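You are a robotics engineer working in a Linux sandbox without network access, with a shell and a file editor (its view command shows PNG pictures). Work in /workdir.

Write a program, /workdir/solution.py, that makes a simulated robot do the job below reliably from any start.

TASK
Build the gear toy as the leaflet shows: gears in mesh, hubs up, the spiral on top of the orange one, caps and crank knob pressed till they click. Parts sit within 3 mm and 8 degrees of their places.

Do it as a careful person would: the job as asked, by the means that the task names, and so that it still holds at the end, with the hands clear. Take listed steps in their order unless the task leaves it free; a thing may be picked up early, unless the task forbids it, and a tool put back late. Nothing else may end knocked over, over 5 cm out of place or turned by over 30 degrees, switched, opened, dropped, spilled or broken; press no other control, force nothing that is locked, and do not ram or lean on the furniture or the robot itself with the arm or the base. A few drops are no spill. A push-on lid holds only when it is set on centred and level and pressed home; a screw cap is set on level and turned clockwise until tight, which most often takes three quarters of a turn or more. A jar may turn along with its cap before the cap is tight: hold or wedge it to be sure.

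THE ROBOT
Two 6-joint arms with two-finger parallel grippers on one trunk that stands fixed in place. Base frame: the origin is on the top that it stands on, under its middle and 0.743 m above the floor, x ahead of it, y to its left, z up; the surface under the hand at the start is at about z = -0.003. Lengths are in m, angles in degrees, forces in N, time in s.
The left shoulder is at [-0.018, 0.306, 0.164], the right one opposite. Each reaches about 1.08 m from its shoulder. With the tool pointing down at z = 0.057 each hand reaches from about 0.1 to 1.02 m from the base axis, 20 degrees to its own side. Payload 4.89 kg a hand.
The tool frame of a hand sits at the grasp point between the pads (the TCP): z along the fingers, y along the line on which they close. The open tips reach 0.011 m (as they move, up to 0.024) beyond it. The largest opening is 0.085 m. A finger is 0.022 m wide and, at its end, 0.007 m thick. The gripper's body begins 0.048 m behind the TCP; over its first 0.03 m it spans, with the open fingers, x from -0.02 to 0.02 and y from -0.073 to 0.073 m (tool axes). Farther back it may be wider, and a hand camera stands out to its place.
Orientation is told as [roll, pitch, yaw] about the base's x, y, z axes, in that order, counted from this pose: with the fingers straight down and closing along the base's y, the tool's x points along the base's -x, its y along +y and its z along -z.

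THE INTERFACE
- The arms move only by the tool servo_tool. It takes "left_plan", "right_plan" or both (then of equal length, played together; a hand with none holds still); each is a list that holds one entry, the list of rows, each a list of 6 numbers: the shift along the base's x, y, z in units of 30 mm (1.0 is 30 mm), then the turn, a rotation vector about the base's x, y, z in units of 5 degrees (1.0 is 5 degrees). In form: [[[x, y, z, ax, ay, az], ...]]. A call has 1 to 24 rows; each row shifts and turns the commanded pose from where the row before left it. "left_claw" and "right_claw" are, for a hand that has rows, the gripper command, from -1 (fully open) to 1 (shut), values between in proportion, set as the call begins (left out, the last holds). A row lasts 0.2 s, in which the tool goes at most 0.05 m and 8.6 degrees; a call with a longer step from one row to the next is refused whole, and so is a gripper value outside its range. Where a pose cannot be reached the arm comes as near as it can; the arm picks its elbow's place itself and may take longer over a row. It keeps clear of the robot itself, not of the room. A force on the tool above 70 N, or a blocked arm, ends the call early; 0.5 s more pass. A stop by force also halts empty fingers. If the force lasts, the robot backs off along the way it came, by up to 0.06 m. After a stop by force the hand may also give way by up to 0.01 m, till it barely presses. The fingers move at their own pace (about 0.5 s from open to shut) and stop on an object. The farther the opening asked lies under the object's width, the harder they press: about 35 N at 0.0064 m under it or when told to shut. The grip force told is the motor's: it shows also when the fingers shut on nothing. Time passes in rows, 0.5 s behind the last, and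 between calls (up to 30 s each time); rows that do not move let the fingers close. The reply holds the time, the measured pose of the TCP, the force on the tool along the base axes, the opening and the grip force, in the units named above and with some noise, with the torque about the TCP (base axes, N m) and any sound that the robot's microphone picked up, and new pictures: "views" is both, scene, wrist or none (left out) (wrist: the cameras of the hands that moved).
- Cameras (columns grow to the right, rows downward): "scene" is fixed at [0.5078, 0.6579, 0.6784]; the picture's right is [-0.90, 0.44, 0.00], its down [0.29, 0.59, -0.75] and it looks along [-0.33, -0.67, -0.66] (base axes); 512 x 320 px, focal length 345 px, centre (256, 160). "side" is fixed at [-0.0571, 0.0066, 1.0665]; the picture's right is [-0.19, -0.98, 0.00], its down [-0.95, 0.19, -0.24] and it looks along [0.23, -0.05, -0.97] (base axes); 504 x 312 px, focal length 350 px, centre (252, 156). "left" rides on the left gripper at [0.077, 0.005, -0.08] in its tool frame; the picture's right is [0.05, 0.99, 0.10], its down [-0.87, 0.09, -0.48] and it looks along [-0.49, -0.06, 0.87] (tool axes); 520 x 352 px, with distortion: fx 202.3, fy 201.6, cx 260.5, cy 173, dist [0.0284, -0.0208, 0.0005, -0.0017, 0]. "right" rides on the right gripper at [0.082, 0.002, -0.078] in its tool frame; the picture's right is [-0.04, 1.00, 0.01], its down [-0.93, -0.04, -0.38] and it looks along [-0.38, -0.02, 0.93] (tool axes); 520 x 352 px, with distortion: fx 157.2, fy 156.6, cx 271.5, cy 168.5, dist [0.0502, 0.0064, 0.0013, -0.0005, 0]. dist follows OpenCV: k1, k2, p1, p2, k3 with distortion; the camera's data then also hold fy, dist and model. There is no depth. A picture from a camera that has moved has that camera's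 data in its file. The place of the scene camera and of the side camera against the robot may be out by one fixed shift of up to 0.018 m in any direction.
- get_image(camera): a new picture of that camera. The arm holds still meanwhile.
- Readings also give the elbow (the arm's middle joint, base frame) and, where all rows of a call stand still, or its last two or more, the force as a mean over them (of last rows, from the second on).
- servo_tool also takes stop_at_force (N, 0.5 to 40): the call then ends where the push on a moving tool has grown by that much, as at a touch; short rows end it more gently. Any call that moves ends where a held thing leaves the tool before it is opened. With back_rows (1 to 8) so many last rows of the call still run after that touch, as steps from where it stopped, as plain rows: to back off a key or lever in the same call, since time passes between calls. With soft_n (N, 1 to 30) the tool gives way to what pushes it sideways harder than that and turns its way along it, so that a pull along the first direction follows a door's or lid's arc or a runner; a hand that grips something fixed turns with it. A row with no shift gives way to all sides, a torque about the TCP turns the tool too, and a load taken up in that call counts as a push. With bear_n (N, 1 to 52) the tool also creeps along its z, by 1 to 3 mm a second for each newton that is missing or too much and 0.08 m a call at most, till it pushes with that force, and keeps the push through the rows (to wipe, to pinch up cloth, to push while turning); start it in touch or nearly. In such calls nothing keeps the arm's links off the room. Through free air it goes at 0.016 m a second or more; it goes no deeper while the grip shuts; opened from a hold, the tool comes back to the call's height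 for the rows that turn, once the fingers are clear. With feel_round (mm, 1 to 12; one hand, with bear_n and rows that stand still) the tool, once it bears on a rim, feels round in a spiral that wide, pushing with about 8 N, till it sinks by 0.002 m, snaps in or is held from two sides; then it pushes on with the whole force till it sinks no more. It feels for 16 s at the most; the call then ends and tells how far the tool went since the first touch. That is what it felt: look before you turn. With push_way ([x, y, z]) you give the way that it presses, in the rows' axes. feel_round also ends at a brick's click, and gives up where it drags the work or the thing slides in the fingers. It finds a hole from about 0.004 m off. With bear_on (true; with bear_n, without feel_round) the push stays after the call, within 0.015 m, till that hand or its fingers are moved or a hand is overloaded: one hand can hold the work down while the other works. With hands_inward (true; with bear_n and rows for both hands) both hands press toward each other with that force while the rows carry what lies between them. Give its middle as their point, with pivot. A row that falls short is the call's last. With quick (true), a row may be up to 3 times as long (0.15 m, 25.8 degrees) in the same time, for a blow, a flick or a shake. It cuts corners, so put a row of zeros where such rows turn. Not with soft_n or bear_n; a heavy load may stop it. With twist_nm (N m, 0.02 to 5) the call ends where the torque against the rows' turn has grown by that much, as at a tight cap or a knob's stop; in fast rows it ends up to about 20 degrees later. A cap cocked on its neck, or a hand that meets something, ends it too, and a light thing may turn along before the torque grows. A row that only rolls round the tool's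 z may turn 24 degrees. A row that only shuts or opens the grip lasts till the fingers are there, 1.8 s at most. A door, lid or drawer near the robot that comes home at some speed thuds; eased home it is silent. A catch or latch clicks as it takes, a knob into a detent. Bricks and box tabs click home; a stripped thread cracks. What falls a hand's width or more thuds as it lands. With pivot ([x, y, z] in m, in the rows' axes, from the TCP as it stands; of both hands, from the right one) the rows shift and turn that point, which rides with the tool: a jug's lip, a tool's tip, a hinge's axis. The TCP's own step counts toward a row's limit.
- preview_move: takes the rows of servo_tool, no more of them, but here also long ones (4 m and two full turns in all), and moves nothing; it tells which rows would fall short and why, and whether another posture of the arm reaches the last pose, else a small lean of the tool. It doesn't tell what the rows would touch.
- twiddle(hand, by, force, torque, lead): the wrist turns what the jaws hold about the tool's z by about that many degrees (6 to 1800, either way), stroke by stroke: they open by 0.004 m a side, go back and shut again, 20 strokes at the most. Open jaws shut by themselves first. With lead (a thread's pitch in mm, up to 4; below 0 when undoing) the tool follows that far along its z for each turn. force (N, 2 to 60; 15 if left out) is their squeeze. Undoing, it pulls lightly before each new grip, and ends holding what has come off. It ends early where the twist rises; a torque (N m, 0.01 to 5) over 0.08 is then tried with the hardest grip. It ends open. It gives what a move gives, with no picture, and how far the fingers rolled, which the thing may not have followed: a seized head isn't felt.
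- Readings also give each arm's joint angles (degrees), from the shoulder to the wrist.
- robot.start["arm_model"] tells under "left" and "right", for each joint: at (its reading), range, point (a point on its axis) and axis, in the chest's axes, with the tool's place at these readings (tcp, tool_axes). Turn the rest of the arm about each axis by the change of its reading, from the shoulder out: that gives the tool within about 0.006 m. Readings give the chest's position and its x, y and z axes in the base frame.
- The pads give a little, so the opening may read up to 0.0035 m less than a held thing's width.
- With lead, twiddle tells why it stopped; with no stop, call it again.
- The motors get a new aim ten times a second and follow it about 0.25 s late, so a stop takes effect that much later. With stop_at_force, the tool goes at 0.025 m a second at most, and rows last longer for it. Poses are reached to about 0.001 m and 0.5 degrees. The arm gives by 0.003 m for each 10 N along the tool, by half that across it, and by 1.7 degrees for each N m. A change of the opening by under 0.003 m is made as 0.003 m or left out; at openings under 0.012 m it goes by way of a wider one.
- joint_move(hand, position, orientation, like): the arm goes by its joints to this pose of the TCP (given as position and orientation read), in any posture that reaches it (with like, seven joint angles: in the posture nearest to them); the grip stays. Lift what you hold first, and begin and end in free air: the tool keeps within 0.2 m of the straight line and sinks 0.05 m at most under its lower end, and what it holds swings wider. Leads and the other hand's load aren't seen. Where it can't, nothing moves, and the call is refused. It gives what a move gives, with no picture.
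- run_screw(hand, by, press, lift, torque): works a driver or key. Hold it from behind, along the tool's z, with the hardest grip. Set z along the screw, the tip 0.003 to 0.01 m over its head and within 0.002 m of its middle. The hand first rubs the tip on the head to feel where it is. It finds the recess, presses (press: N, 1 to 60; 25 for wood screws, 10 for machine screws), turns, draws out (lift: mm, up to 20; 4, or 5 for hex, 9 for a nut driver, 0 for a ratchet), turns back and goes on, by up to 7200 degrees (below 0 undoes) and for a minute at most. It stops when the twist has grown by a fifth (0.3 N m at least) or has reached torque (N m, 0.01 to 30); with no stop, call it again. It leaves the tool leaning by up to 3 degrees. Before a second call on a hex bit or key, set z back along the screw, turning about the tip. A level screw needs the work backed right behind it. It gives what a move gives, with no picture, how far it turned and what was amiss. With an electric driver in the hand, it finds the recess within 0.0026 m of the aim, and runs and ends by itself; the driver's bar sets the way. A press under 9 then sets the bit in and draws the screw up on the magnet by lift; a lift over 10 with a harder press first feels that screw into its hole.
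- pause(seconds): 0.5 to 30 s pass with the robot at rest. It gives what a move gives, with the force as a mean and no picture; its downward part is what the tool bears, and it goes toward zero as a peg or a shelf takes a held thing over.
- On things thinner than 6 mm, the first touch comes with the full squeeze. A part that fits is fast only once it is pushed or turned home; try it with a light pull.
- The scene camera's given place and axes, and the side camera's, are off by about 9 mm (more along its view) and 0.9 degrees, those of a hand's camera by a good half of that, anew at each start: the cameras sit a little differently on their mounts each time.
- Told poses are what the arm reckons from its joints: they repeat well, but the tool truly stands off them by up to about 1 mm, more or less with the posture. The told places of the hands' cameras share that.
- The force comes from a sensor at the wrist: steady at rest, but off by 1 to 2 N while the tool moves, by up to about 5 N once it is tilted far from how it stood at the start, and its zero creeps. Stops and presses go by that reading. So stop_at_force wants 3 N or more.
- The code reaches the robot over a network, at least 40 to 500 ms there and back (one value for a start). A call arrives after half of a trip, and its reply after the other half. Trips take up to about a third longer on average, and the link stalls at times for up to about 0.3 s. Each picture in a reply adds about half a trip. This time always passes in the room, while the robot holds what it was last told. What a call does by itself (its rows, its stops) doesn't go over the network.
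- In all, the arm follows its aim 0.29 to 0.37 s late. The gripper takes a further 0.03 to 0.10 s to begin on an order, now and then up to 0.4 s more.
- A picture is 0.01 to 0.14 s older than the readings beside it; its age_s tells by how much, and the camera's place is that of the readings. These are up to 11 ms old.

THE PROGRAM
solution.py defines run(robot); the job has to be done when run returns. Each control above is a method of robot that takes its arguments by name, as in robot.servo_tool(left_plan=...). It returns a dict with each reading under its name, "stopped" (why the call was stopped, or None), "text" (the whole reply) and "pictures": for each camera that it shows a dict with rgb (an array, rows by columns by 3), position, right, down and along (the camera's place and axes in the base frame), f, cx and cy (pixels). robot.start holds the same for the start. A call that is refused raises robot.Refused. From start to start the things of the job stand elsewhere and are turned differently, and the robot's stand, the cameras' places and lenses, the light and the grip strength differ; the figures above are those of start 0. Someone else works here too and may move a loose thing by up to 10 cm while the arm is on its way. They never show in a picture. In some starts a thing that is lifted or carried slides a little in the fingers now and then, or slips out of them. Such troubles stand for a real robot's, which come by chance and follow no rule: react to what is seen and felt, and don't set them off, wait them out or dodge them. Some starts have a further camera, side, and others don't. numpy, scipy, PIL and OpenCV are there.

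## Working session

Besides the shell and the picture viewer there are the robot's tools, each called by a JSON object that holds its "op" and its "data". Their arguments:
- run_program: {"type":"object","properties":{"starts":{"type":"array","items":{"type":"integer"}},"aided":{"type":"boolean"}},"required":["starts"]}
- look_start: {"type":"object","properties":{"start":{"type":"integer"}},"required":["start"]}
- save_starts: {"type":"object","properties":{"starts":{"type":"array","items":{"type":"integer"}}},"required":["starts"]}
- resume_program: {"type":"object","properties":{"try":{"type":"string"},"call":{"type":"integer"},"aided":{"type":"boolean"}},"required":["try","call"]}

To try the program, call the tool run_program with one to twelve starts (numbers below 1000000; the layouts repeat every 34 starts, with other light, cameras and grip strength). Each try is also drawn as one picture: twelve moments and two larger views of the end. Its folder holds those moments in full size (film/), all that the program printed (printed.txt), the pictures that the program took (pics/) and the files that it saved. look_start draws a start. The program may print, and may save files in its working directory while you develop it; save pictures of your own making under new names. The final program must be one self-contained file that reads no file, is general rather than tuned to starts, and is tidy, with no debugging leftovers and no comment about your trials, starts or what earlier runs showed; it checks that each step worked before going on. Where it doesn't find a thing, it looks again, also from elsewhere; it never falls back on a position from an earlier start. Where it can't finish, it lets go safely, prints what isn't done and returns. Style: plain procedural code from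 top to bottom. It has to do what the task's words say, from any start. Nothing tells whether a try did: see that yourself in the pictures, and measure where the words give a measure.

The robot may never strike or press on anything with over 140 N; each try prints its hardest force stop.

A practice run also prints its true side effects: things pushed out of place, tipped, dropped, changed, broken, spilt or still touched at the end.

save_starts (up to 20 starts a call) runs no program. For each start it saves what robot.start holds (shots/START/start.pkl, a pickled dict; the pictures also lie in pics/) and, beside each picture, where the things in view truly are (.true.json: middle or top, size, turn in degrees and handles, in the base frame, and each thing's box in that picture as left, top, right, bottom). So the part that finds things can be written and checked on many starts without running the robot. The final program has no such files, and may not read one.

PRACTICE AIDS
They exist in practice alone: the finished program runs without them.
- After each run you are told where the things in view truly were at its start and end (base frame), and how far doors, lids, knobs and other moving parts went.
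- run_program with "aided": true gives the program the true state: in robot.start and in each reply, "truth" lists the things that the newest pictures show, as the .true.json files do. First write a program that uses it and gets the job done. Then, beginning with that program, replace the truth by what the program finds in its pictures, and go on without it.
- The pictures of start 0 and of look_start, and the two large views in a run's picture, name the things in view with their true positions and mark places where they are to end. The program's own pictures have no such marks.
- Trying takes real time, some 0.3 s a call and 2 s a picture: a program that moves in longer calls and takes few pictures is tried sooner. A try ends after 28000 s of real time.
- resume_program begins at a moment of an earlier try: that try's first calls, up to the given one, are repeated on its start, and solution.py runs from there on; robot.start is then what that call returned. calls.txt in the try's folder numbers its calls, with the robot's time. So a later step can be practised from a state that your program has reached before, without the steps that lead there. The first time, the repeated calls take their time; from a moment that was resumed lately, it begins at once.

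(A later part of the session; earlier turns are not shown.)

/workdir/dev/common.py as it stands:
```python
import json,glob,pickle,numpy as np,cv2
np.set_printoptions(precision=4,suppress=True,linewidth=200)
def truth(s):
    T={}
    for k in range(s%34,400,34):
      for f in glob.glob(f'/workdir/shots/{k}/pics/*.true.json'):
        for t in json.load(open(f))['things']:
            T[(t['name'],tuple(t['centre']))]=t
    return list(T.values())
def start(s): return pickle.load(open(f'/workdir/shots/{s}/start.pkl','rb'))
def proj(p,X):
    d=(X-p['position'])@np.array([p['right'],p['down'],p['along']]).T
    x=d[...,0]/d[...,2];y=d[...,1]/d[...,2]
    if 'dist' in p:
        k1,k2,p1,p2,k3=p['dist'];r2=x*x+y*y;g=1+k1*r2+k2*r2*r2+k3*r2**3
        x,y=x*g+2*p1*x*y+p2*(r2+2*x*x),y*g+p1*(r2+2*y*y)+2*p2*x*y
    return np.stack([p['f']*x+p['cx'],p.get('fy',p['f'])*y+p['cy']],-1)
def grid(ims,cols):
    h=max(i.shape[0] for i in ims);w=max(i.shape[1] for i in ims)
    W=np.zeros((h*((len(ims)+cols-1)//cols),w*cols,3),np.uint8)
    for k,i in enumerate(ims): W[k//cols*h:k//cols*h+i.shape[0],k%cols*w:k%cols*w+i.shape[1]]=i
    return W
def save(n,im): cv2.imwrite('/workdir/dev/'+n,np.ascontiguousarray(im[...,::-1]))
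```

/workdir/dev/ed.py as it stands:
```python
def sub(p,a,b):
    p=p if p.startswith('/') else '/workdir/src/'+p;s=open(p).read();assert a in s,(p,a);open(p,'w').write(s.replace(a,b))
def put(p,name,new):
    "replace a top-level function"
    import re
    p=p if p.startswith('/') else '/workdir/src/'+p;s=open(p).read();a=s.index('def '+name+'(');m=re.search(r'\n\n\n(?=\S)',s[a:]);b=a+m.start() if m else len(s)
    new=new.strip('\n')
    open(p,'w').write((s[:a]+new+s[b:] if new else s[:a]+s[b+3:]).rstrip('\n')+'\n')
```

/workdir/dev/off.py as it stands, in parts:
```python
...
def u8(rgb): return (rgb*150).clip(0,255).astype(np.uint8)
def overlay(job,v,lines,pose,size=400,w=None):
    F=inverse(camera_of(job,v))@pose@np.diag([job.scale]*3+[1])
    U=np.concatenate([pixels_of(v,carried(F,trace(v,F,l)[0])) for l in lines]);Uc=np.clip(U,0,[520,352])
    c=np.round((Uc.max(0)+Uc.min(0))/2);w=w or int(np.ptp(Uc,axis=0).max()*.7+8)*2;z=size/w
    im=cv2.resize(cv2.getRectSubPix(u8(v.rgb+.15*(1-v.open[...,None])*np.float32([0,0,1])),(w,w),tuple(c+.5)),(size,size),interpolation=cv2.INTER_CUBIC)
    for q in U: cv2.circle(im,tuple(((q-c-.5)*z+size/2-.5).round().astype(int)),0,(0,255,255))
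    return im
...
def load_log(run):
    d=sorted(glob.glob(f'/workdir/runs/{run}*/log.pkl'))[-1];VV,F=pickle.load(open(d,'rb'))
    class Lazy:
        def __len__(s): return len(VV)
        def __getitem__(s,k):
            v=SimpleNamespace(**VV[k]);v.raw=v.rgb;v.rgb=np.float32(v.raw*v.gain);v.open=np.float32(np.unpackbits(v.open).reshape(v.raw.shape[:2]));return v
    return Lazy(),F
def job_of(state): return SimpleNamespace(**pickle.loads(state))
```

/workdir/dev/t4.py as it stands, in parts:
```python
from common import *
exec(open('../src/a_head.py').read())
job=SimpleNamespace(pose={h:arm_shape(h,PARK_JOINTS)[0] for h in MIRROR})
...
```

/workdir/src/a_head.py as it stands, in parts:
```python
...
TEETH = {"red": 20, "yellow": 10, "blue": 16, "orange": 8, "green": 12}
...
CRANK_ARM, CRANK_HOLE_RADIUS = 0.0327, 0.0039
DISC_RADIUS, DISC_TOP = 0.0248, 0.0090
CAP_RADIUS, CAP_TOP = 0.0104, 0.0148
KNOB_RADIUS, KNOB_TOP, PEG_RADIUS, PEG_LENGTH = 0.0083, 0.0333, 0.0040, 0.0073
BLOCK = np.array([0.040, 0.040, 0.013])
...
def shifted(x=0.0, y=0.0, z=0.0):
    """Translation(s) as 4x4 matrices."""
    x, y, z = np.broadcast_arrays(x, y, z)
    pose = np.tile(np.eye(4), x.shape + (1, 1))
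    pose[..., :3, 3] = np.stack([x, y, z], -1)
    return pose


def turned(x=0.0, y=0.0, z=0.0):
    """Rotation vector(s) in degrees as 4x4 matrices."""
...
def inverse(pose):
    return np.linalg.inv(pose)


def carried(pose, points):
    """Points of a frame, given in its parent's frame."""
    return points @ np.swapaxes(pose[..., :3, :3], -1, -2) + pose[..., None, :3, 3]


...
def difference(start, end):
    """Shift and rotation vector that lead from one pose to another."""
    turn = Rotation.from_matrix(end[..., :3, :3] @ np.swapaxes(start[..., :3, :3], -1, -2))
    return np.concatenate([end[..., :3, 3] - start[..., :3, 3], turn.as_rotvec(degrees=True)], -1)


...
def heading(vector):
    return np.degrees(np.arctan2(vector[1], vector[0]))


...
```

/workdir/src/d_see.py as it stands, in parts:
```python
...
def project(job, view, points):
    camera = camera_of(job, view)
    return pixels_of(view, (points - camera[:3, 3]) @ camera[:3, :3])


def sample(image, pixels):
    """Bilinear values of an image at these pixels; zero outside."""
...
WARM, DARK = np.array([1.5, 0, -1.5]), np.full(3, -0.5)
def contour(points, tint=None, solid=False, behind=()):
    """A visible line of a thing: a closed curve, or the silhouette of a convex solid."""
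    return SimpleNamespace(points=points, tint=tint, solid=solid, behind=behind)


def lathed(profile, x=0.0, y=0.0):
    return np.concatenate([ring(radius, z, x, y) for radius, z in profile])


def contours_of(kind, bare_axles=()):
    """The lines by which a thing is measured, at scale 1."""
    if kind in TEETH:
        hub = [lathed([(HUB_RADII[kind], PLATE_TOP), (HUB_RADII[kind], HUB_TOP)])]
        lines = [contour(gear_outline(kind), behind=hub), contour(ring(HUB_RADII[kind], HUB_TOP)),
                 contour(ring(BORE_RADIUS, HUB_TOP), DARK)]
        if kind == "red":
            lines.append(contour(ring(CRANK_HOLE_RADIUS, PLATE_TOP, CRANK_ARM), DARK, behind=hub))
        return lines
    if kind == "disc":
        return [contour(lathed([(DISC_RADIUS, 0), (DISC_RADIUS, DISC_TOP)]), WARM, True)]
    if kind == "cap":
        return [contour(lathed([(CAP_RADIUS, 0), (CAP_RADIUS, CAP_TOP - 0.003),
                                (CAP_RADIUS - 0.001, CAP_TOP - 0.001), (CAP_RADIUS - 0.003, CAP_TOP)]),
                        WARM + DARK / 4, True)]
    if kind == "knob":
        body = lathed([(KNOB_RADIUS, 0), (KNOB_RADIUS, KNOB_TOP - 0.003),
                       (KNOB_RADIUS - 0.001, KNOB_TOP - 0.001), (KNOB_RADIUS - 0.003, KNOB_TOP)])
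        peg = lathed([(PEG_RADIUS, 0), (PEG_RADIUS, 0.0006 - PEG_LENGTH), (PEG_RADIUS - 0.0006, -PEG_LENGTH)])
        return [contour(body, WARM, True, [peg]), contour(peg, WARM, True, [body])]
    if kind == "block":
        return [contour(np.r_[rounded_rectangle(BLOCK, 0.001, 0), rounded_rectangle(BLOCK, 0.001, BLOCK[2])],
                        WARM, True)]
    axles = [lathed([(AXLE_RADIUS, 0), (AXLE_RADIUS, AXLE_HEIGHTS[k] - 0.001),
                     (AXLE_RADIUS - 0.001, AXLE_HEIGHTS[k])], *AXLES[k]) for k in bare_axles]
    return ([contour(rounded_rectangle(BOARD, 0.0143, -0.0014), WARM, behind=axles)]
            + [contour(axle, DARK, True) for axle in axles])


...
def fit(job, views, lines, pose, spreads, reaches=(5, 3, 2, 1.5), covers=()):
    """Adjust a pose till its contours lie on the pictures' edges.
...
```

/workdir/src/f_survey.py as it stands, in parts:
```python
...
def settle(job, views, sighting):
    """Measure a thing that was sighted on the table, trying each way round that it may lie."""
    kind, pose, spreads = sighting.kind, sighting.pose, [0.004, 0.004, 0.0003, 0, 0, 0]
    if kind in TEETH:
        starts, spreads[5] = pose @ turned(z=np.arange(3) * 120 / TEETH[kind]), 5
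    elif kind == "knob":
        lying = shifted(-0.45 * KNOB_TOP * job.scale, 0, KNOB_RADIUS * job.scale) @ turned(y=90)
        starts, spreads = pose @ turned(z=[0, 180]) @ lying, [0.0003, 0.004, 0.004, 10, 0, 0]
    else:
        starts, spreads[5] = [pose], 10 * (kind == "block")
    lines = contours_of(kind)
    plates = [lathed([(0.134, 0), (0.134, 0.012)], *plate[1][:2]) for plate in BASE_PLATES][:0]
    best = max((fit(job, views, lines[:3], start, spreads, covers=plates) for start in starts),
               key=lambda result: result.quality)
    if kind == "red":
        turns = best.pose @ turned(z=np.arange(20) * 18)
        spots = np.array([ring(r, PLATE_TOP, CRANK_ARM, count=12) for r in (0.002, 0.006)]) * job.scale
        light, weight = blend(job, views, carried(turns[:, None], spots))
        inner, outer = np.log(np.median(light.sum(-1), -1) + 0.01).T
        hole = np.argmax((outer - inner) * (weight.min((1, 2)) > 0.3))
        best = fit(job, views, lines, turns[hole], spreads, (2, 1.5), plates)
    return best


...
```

{"op": "resume_program", "data": {"try": "012_start24", "call": 284}}

```text
start 24: the program ran to its end; ended at 456 s after 22 calls; force stops 0; side effects: gear cap1 is still touched; picture: runs/013_start24/film.png
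truly, at the start (base frame, m): gear board middle [0.317, 0.032, 0.024], turned -88.0 degrees; red gear middle [0.378, -0.248, 0.005], turned 11.0 degrees; yellow gear middle [0.411, 0.419, 0.005], turned -174.0 degrees; blue gear middle [0.147, 0.303, 0.005], turned 176.0 degrees; orange gear middle [0.153, 0.1, 0.005], turned 19.0 degrees; green gear middle [0.335, -0.403, 0.005], turned 79.0 degrees; spiral disc middle [0.065, -0.275, -0.001], turned -6.0 degrees; axle cap middle [0.473, -0.194, 0.002], turned 141.0 degrees; axle cap middle [0.364, 0.31, 0.002], turned -108.0 degrees; axle cap middle [0.42, -0.024, 0.002], turned -15.0 degrees; axle cap middle [0.201, -0.043, 0.002], turned 79.0 degrees; axle cap middle [0.212, -0.198, 0.002], turned 130.0 degrees; crank knob middle [0.398, -0.164, 0.003], turned 32.0 degrees; gear toy leaflet middle [0.593, 0.03, 0.137], turned -87.0 degrees
truly, at the end (base frame, m): gear board middle [0.317, 0.032, 0.024], turned -88.0 degrees; red gear middle [0.308, 0.12, 0.025], turned -88.0 degrees; yellow gear middle [0.348, 0.055, 0.025], turned 92.0 degrees; blue gear middle [0.299, 0.012, 0.025], turned -158.0 degrees; orange gear middle [0.34, -0.032, 0.025], turned 14.0 degrees; green gear middle [0.305, -0.069, 0.025], turned 144.0 degrees; spiral disc middle [0.34, -0.032, 0.04], turned -43.0 degrees; axle cap middle [0.473, -0.194, 0.002], turned 141.0 degrees; axle cap middle [0.308, 0.119, 0.045], turned -72.0 degrees; axle cap middle [0.42, -0.024, 0.002], turned -15.0 degrees; axle cap middle [0.201, -0.043, 0.002], turned 79.0 degrees; axle cap middle [0.212, -0.198, 0.002], turned 130.0 degrees; crank knob middle [0.398, -0.164, 0.003], turned 32.0 degrees; gear toy leaflet middle [0.593, 0.03, 0.137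], turned -87.0 degrees
    . 432s l  [308.1 119.1  62.2] F [2.2, -2.5, 0.9] w 0.0205 
gripped [308.1 119.1  62.2] [2.5, -3.0, 0.8] 0.0205
pull [308.  119.6  62.2] [1.0, -2.2, -3.4] 0.0205
pull [307.9 119.6  62.3] [0.4, -1.0, -7.1] 0.0205
pull [307.8 119.2  62.9] [0.6, -1.7, -8.3] 0.0205
pull [307.7 119.4  63.8] [0.3, -1.7, -8.3] 0.0205
pull [307.5 119.3  64.3] [0.4, -2.2, -11.3] 0.0205
    . 442s l {'bear_n': 15, 'push_way': [0, 0, -1]} [307.9 119.7  61.9] F [-5.7, 2.5, 13.9] w 0.0205 
bear15 [307.9 119.7  61.9] [-5.7, 2.5, 13.9] 0.0205
time_s: 442.1
left_position: [0.3079, 0.1197, 0.0619]
left_orientation: [0.1, 0.0, 39.9]
left_ft_force: [-5.7, 2.5, 13.9]
left_mean force: [-5.33, 2.5, 11.75]
left_ft_torque: [0.24, 0.17, 0.01]
left_width: 0.0205
left_grasp_force: 59.8
left_joint angles: [30.4, -0.4, 0.0, 137.0, 136.5, 90.1, 70.3]
left_elbow: [0.0541, 0.416, 0.589]
right_position: [0.3047, -0.3063, 0.5436]
right_orientation: [0.0, 0.1, -5.0]
right_ft_force: [0.7, 0.2, 0.2]
right_mean force: [0.49, 0.18, 0.14]
right_ft_torque: [-0.01, 0.12, 0.01]
right_width: 0.0555
right_grasp_force: 0.2
right_joint angles: [-4.8, -24.8, 0.0, 77.8, 52.9, 90.0, 0.2]
right_elbow: [-0.117, -0.398, 0.55]
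left joints allow a turn about the tool's z of: [240.0, -100.0]
chest position: [-0.0, 0.0001, 0.164]
chest axes: [[1.0, 0.0, 0.0001], [0.0, 1.0, 0.0001], [-0.0001, -0.0001, 1.0]]
    . 444s l {'bear_n': 30, 'push_way': [0, 0, -1]} [308.  119.6  61.7] F [-10.3, 5.4, 30.7] w 0.0205 
bear30 [308.  119.6  61.7] [-10.3, 5.4, 30.7] 0.0205
rest [308.1 119.7  61.5] [-9.4, 5.3, 30.2] 0.0205
pull [308.4 119.4  61.5] [-6.9, 4.3, 25.2] 0.0205
pull [308.4 119.4  61.3] [-6.5, 4.4, 24.5] 0.0205
pull [308.4 119.4  61.2] [-3.7, 4.0, 18.7] 0.0205
pull [308.5 119.5  61.1] [-2.8, 3.4, 16.1] 0.0205
pull [308.5 119.5  61.1] [-2.0, 2.7, 13.2] 0.0205
pull [308.4 119.4  60.9] [-1.5, 1.1, 9.8] 0.0205
pull [308.3 119.3  60.7] [-0.6, 1.4, 7.2] 0.0205
pull [308.5 119.4  60.4] [-2.8, 1.5, 5.2] 0.0205
pull [308.2 119.4  60.2] [3.3, -0.6, 0.0] 0.0205
```

```bash
cd /workdir/dev; python3 - <<E
from off import *
ims=[]
for run in ('012_start24','012_start19'):
    V,F=load_log(run)
    for k,f in enumerate(F):
        if len(f['lines'])==1 and abs(np.ptp(f['lines'][0].points,axis=0).max()-.0496)<.002 and f['who'] in('settle','place'):
            job=job_of(f['state']);v=V[f['views'][-1]];P=f['result'].pose
            x,y=np.meshgrid(np.linspace(-.03,.03,400),np.linspace(.03,-.03,400))
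            pts=carried(P,np.dstack([x,y,0*x+DISC_TOP]).reshape(-1,3)*job.scale).reshape(400,400,3)
            im=u8(sample(v.rgb,project(job,v,pts)));cv2.circle(im,(200,200),int(.0248/.03*200),(0,255,255));cv2.circle(im,(200,200),int(.005/.03*200),(0,255,255))
            t=[t for t in v.truth if 'disc' in t['name']][0];cv2.putText(im,f"{k} yaw {t['yaw']} {heading(P[:,0]):.0f}",(3,14),0,.5,(255,255,0));ims.append(im)
save('a.png',grid(ims,3))
E
```

```text
(no output)
```

View /workdir/dev/a.png

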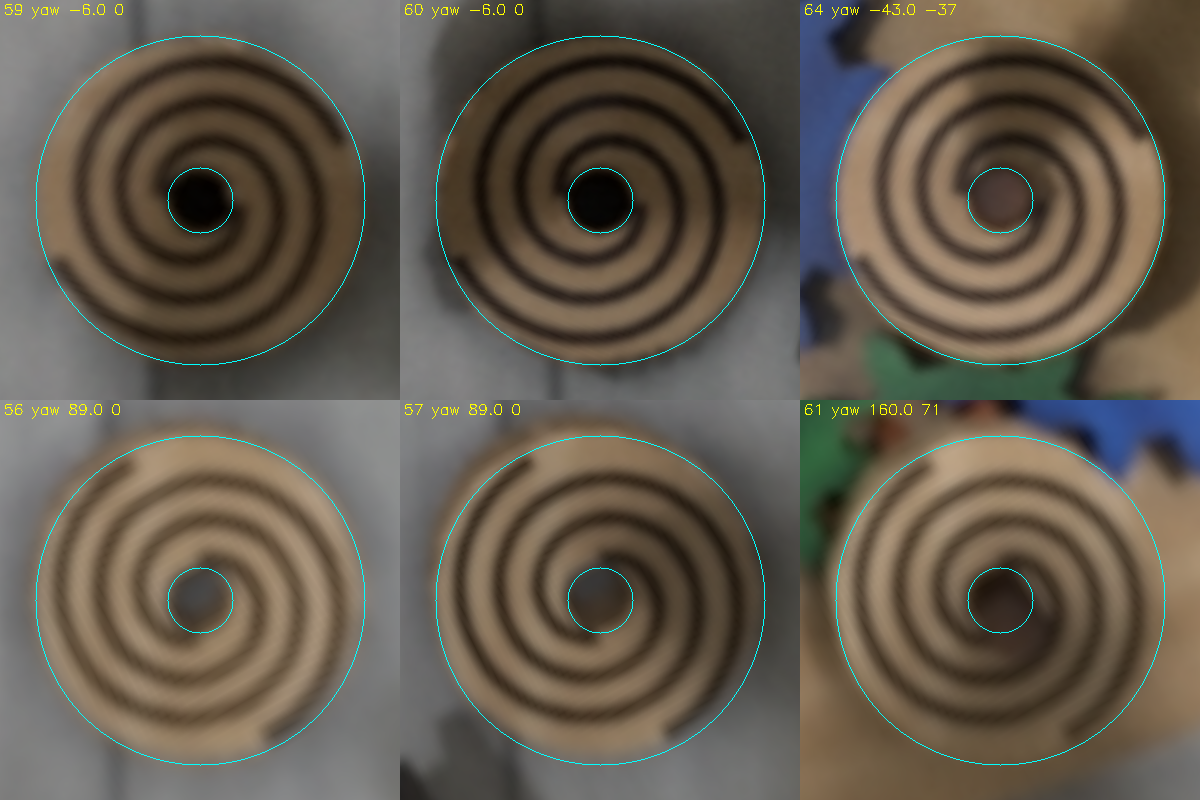

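```bash
cd /workdir/dev; python3 - <<E
from off import *
from scipy.optimize import minimize
D=[]
for run in ('012_start24','012_start19'):
    V,F=load_log(run)
    for k,f in enumerate(F):
        if len(f['lines'])==1 and abs(np.ptp(f['lines'][0].points,axis=0).max()-.0496)<.002 and f['who'] in('settle','place'):
            job=job_of(f['state']);v=V[f['views'][-1]];P=f['result'].pose
            t=[t for t in v.truth if 'disc' in t['name']][0]
            P=shifted(*P[:3,3])@turned(z=t['yaw'])
            def cost(p):
                s=np.linspace(0.1,1,150);a=np.radians(-510*s);r=(p[0]+(p[1]-p[0])*s)*1e-3
                pts=np.c_[r*np.cos(a),r*np.sin(a),0*r+DISC_TOP];pts=np.r_[pts,pts*[-1,-1,1]]+[p[2]*1e-3,p[3]*1e-3,0]
                return np.log(sample(cv2.GaussianBlur(v.rgb,(0,0),.7),project(job,v,carried(P,pts*job.scale))).sum(-1)).mean()
            r=minimize(cost,[6,22.7,0.1,0.1],method='Nelder-Mead',options=dict(initial_simplex=np.array([6,22.7,0,0])+np.r_[np.zeros((1,4)),np.eye(4)*.5]));print(k,job.scale.round(3),r.x,end=' ')
            for w in (.8,1,1.2,1.4):
                s=np.linspace(0.1,1,40);a=np.radians(-510*np.r_[s,s[::-1]]);r=(5.9+16.8*np.r_[s,s[::-1]]+w*np.repeat([1,-1],40))*1e-3
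                pts=np.c_[r*np.cos(a),r*np.sin(a),0*r+DISC_TOP]
                R=fit(job,[v],[contour(pts,DARK),contour(pts*[-1,-1,1],DARK)],P,[.002,.002,.0003,0,0,10]);print('%.2f'%R.quality,end=' ')
            print(difference(P,R.pose)*[1e3,1e3,1e3,1,1,1])
E
```

```text
59 0.999 [ 5.9622 22.8433  0.0247 -0.1052] 0.78 0.92 0.98 0.93 [-0.0293 -0.1025  0.0093  0.      0.      5.9904]
60 0.999 [ 5.9837 22.9611 -0.0385  0.0117] 0.85 0.96 0.92 0.73 [-0.0125 -0.0275 -0.1592  0.      0.      3.9539]
64 0.999 [ 5.861  22.8841  0.09    0.2582] 0.84 0.96 0.96 0.84 [ 0.2122  0.1296 -0.0654  0.      0.      3.6217]
56 1.002 [ 5.7456 22.9089  0.06    0.1079] 0.76 0.87 0.95 0.97 [-0.0676  0.0628  0.0471  0.      0.      4.2443]
57 1.002 [ 5.7473 22.8642  0.4026  0.1897] 0.81 0.93 0.97 0.91 [-0.1739  0.3631 -0.0116  0.      0.      2.7226]
61 1.002 [ 5.5513 22.7996 -0.048   0.2867] 0.77 0.90 0.96 0.96 [-0.1531 -0.2045  0.1265  0.      0.      0.75  ]
```

```bash
cd /workdir/dev; python3 - <<'E'
from ed import *
sub('a_head.py','DISC_RADIUS, DISC_TOP = 0.0248, 0.0090\nCAP_RADIUS, CAP_TOP = 0.0104, 0.0148','DISC_RADIUS, DISC_TOP = 0.0248, 0.0090\nSPIRAL_START, SPIRAL_GROWTH, SPIRAL_SWEEP, SPIRAL_WIDTH = 0.0058, 0.0171, -510, 0.0023\nCAP_RADIUS, CAP_TOP, CAP_LIFT = 0.0104, 0.0148, 0.0008')
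sub('d_see.py','''        return [contour(lathed([(DISC_RADIUS, 0), (DISC_RADIUS, DISC_TOP)]), WARM, True)]''','''        return [contour(lathed([(DISC_RADIUS, 0), (DISC_RADIUS, DISC_TOP)]), WARM, True),
                contour(spiral_arm(), DARK), contour(spiral_arm() * [-1, -1, 1], DARK)]''')
sub('d_see.py','def contours_of(','''def spiral_arm():
    share = np.r_[np.linspace(0.1, 1, 40), np.linspace(1, 0.1, 40)]
    radius = SPIRAL_START + SPIRAL_GROWTH * share + SPIRAL_WIDTH * np.repeat([0.5, -0.5], 40)
    angle = np.radians(SPIRAL_SWEEP * share)
    return np.c_[radius * np.cos(angle), radius * np.sin(angle), np.full(80, DISC_TOP)]


def contours_of(''')
sub('f_survey.py','''    elif kind == "knob":
        lying''','''    elif kind == "disc":
        starts, spreads[5] = pose @ turned(z=[0, 60, 120]), 20
    elif kind == "knob":
        lying''')
E
cat > t11.py <<'E'
from off import *
ims=[]
for run in ('012_start24','012_start19'):
    V,F=load_log(run)
    for k in range(len(V)):
        v=V[k];job=job_of(v.state)
        if job.held is None or job.held.part.kind in TEETH or job.held.part.kind=='disc': continue
        kind=job.held.part.kind
        if 'pick' in v.who: P0=job.in_hand;print()
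        print(kind,k,end=' ')
        for mode in (0,1):
            L=contours_of(kind)
            if mode:
                for l in L: l.tint=None
            R=fit(job,[v],L,v.tool@P0,[.001,.001,.0003,0,0,0],(4,2,1.5))
            print((difference(P0,inverse(v.tool)@R.pose)[:3]*1e3).round(2),'%.2f'%R.quality,end=' ')
        print()
        if run[-2:]=='24': ims.append(overlay(job,v,L,R.pose,260))
save('a.png',grid(ims,6))
E
python3 t11.py
```

```text
cap 72 [-0.16  0.42  0.08] 0.83 [-0.07  0.51  0.12] 0.90 
cap 73 [-0.4   0.11 -0.03] 0.26 [-0.62  0.22 -0.02] 0.84 
cap 74 [-0.27 -0.12 -0.01] 0.03 [-0.48  0.04 -0.01] 0.89 

cap 79 [-0.06 -0.05  0.03] 0.71 [0.08 0.04 0.12] 0.83 
cap 80 [0.24 0.15 0.02] 0.38 [-0.15  0.47  0.1 ] 0.93 
cap 81 [ 0.  0. -0.] 0.00 [0.09 0.25 0.07] 0.81 

cap 86 [0.15 0.98 0.05] 0.52 [0.24 0.56 0.2 ] 0.80 
cap 87 [-0.03 -0.05 -0.  ] 0.13 [0.06 0.43 0.14] 0.71 
cap 88 [0.19 0.43 0.01] 0.24 [0.46 0.36 0.12] 0.88 

cap 93 [-0.08  0.44  0.18] 0.85 [-0.04  0.43  0.18] 0.90 
cap 94 [0.53 0.26 0.06] 0.49 [0.04 0.37 0.19] 0.87 
cap 95 [0.25 0.63 0.02] 0.34 [0.25 0.45 0.05] 0.84 

cap 100 [0.18 0.47 0.06] 0.71 [0.22 0.47 0.08] 0.81 
cap 101 [0.68 0.42 0.06] 0.47 [0.27 0.53 0.19] 0.87 
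cap 102 [0.07 0.4  0.  ] 0.21 [0.15 0.29 0.05] 0.91 

knob 107 [-0.2   0.53  0.52] 0.70 [0.02 0.41 0.19] 0.82 
knob 108 [-0.17  0.53 -0.32] 0.78 [-0.33  0.58  0.21] 0.80 
knob 109 [-0.33  0.65  0.1 ] 0.62 [-0.44  0.51  0.59] 0.84 

cap 60 [-0.42  0.38  0.  ] 0.56 [-0.17  0.05  0.11] 0.84 
cap 61 [-0.29  0.37 -0.02] 0.06 [0.15 0.01 0.13] 0.60 
cap 62 [0. 0. 0.] 0.00 [ 0.03 -0.12  0.06] 0.71 

cap 67 [-0.2  -0.56  0.12] 0.62 [-0.12 -0.51  0.13] 0.74 
cap 68 [ 0.6  -0.72  0.05] 0.34 [-0.24 -0.96  0.08] 0.72 
cap 69 [0.02 0.11 0.  ] 0.13 [ 0.49 -0.61  0.08] 0.87 

cap 74 [-0.44 -0.49 -0.03] 0.45 [ 0.14 -0.68  0.12] 0.68 
cap 75 [ 0.4  -0.07  0.02] 0.26 [ 0.43 -0.51  0.06] 0.65 
cap 76 [ 0.25 -0.21  0.02] 0.21 [ 0.22 -0.31  0.11] 0.80 

cap 81 [0.28 0.18 0.13] 0.72 [0.36 0.11 0.14] 0.82 
cap 82 [ 0.1  -0.09  0.01] 0.01 [ 0.54 -0.22  0.12] 0.74 
cap 83 [ 0.18 -0.34  0.02] 0.11 [ 0.94 -0.1   0.12] 0.67 

cap 88 [-0.01 -0.07  0.11] 0.58 [-0.04 -0.08  0.11] 0.66 
cap 89 [ 0.48 -0.17  0.04] 0.51 [-0.26 -0.28  0.11] 0.76 
cap 90 [-0.17  0.24 -0.01] 0.16 [-0.13 -0.17  0.07] 0.86 

knob 95 [-0.11  0.09  0.41] 0.82 [-0.1   0.06  0.64] 0.88 
knob 96 [-0.8   0.2   0.83] 0.57 [-0.75  0.17  0.96] 0.84 
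knob 97 [-0.2   0.78  0.37] 0.24 [-0.64  0.3   1.06] 0.78 
```

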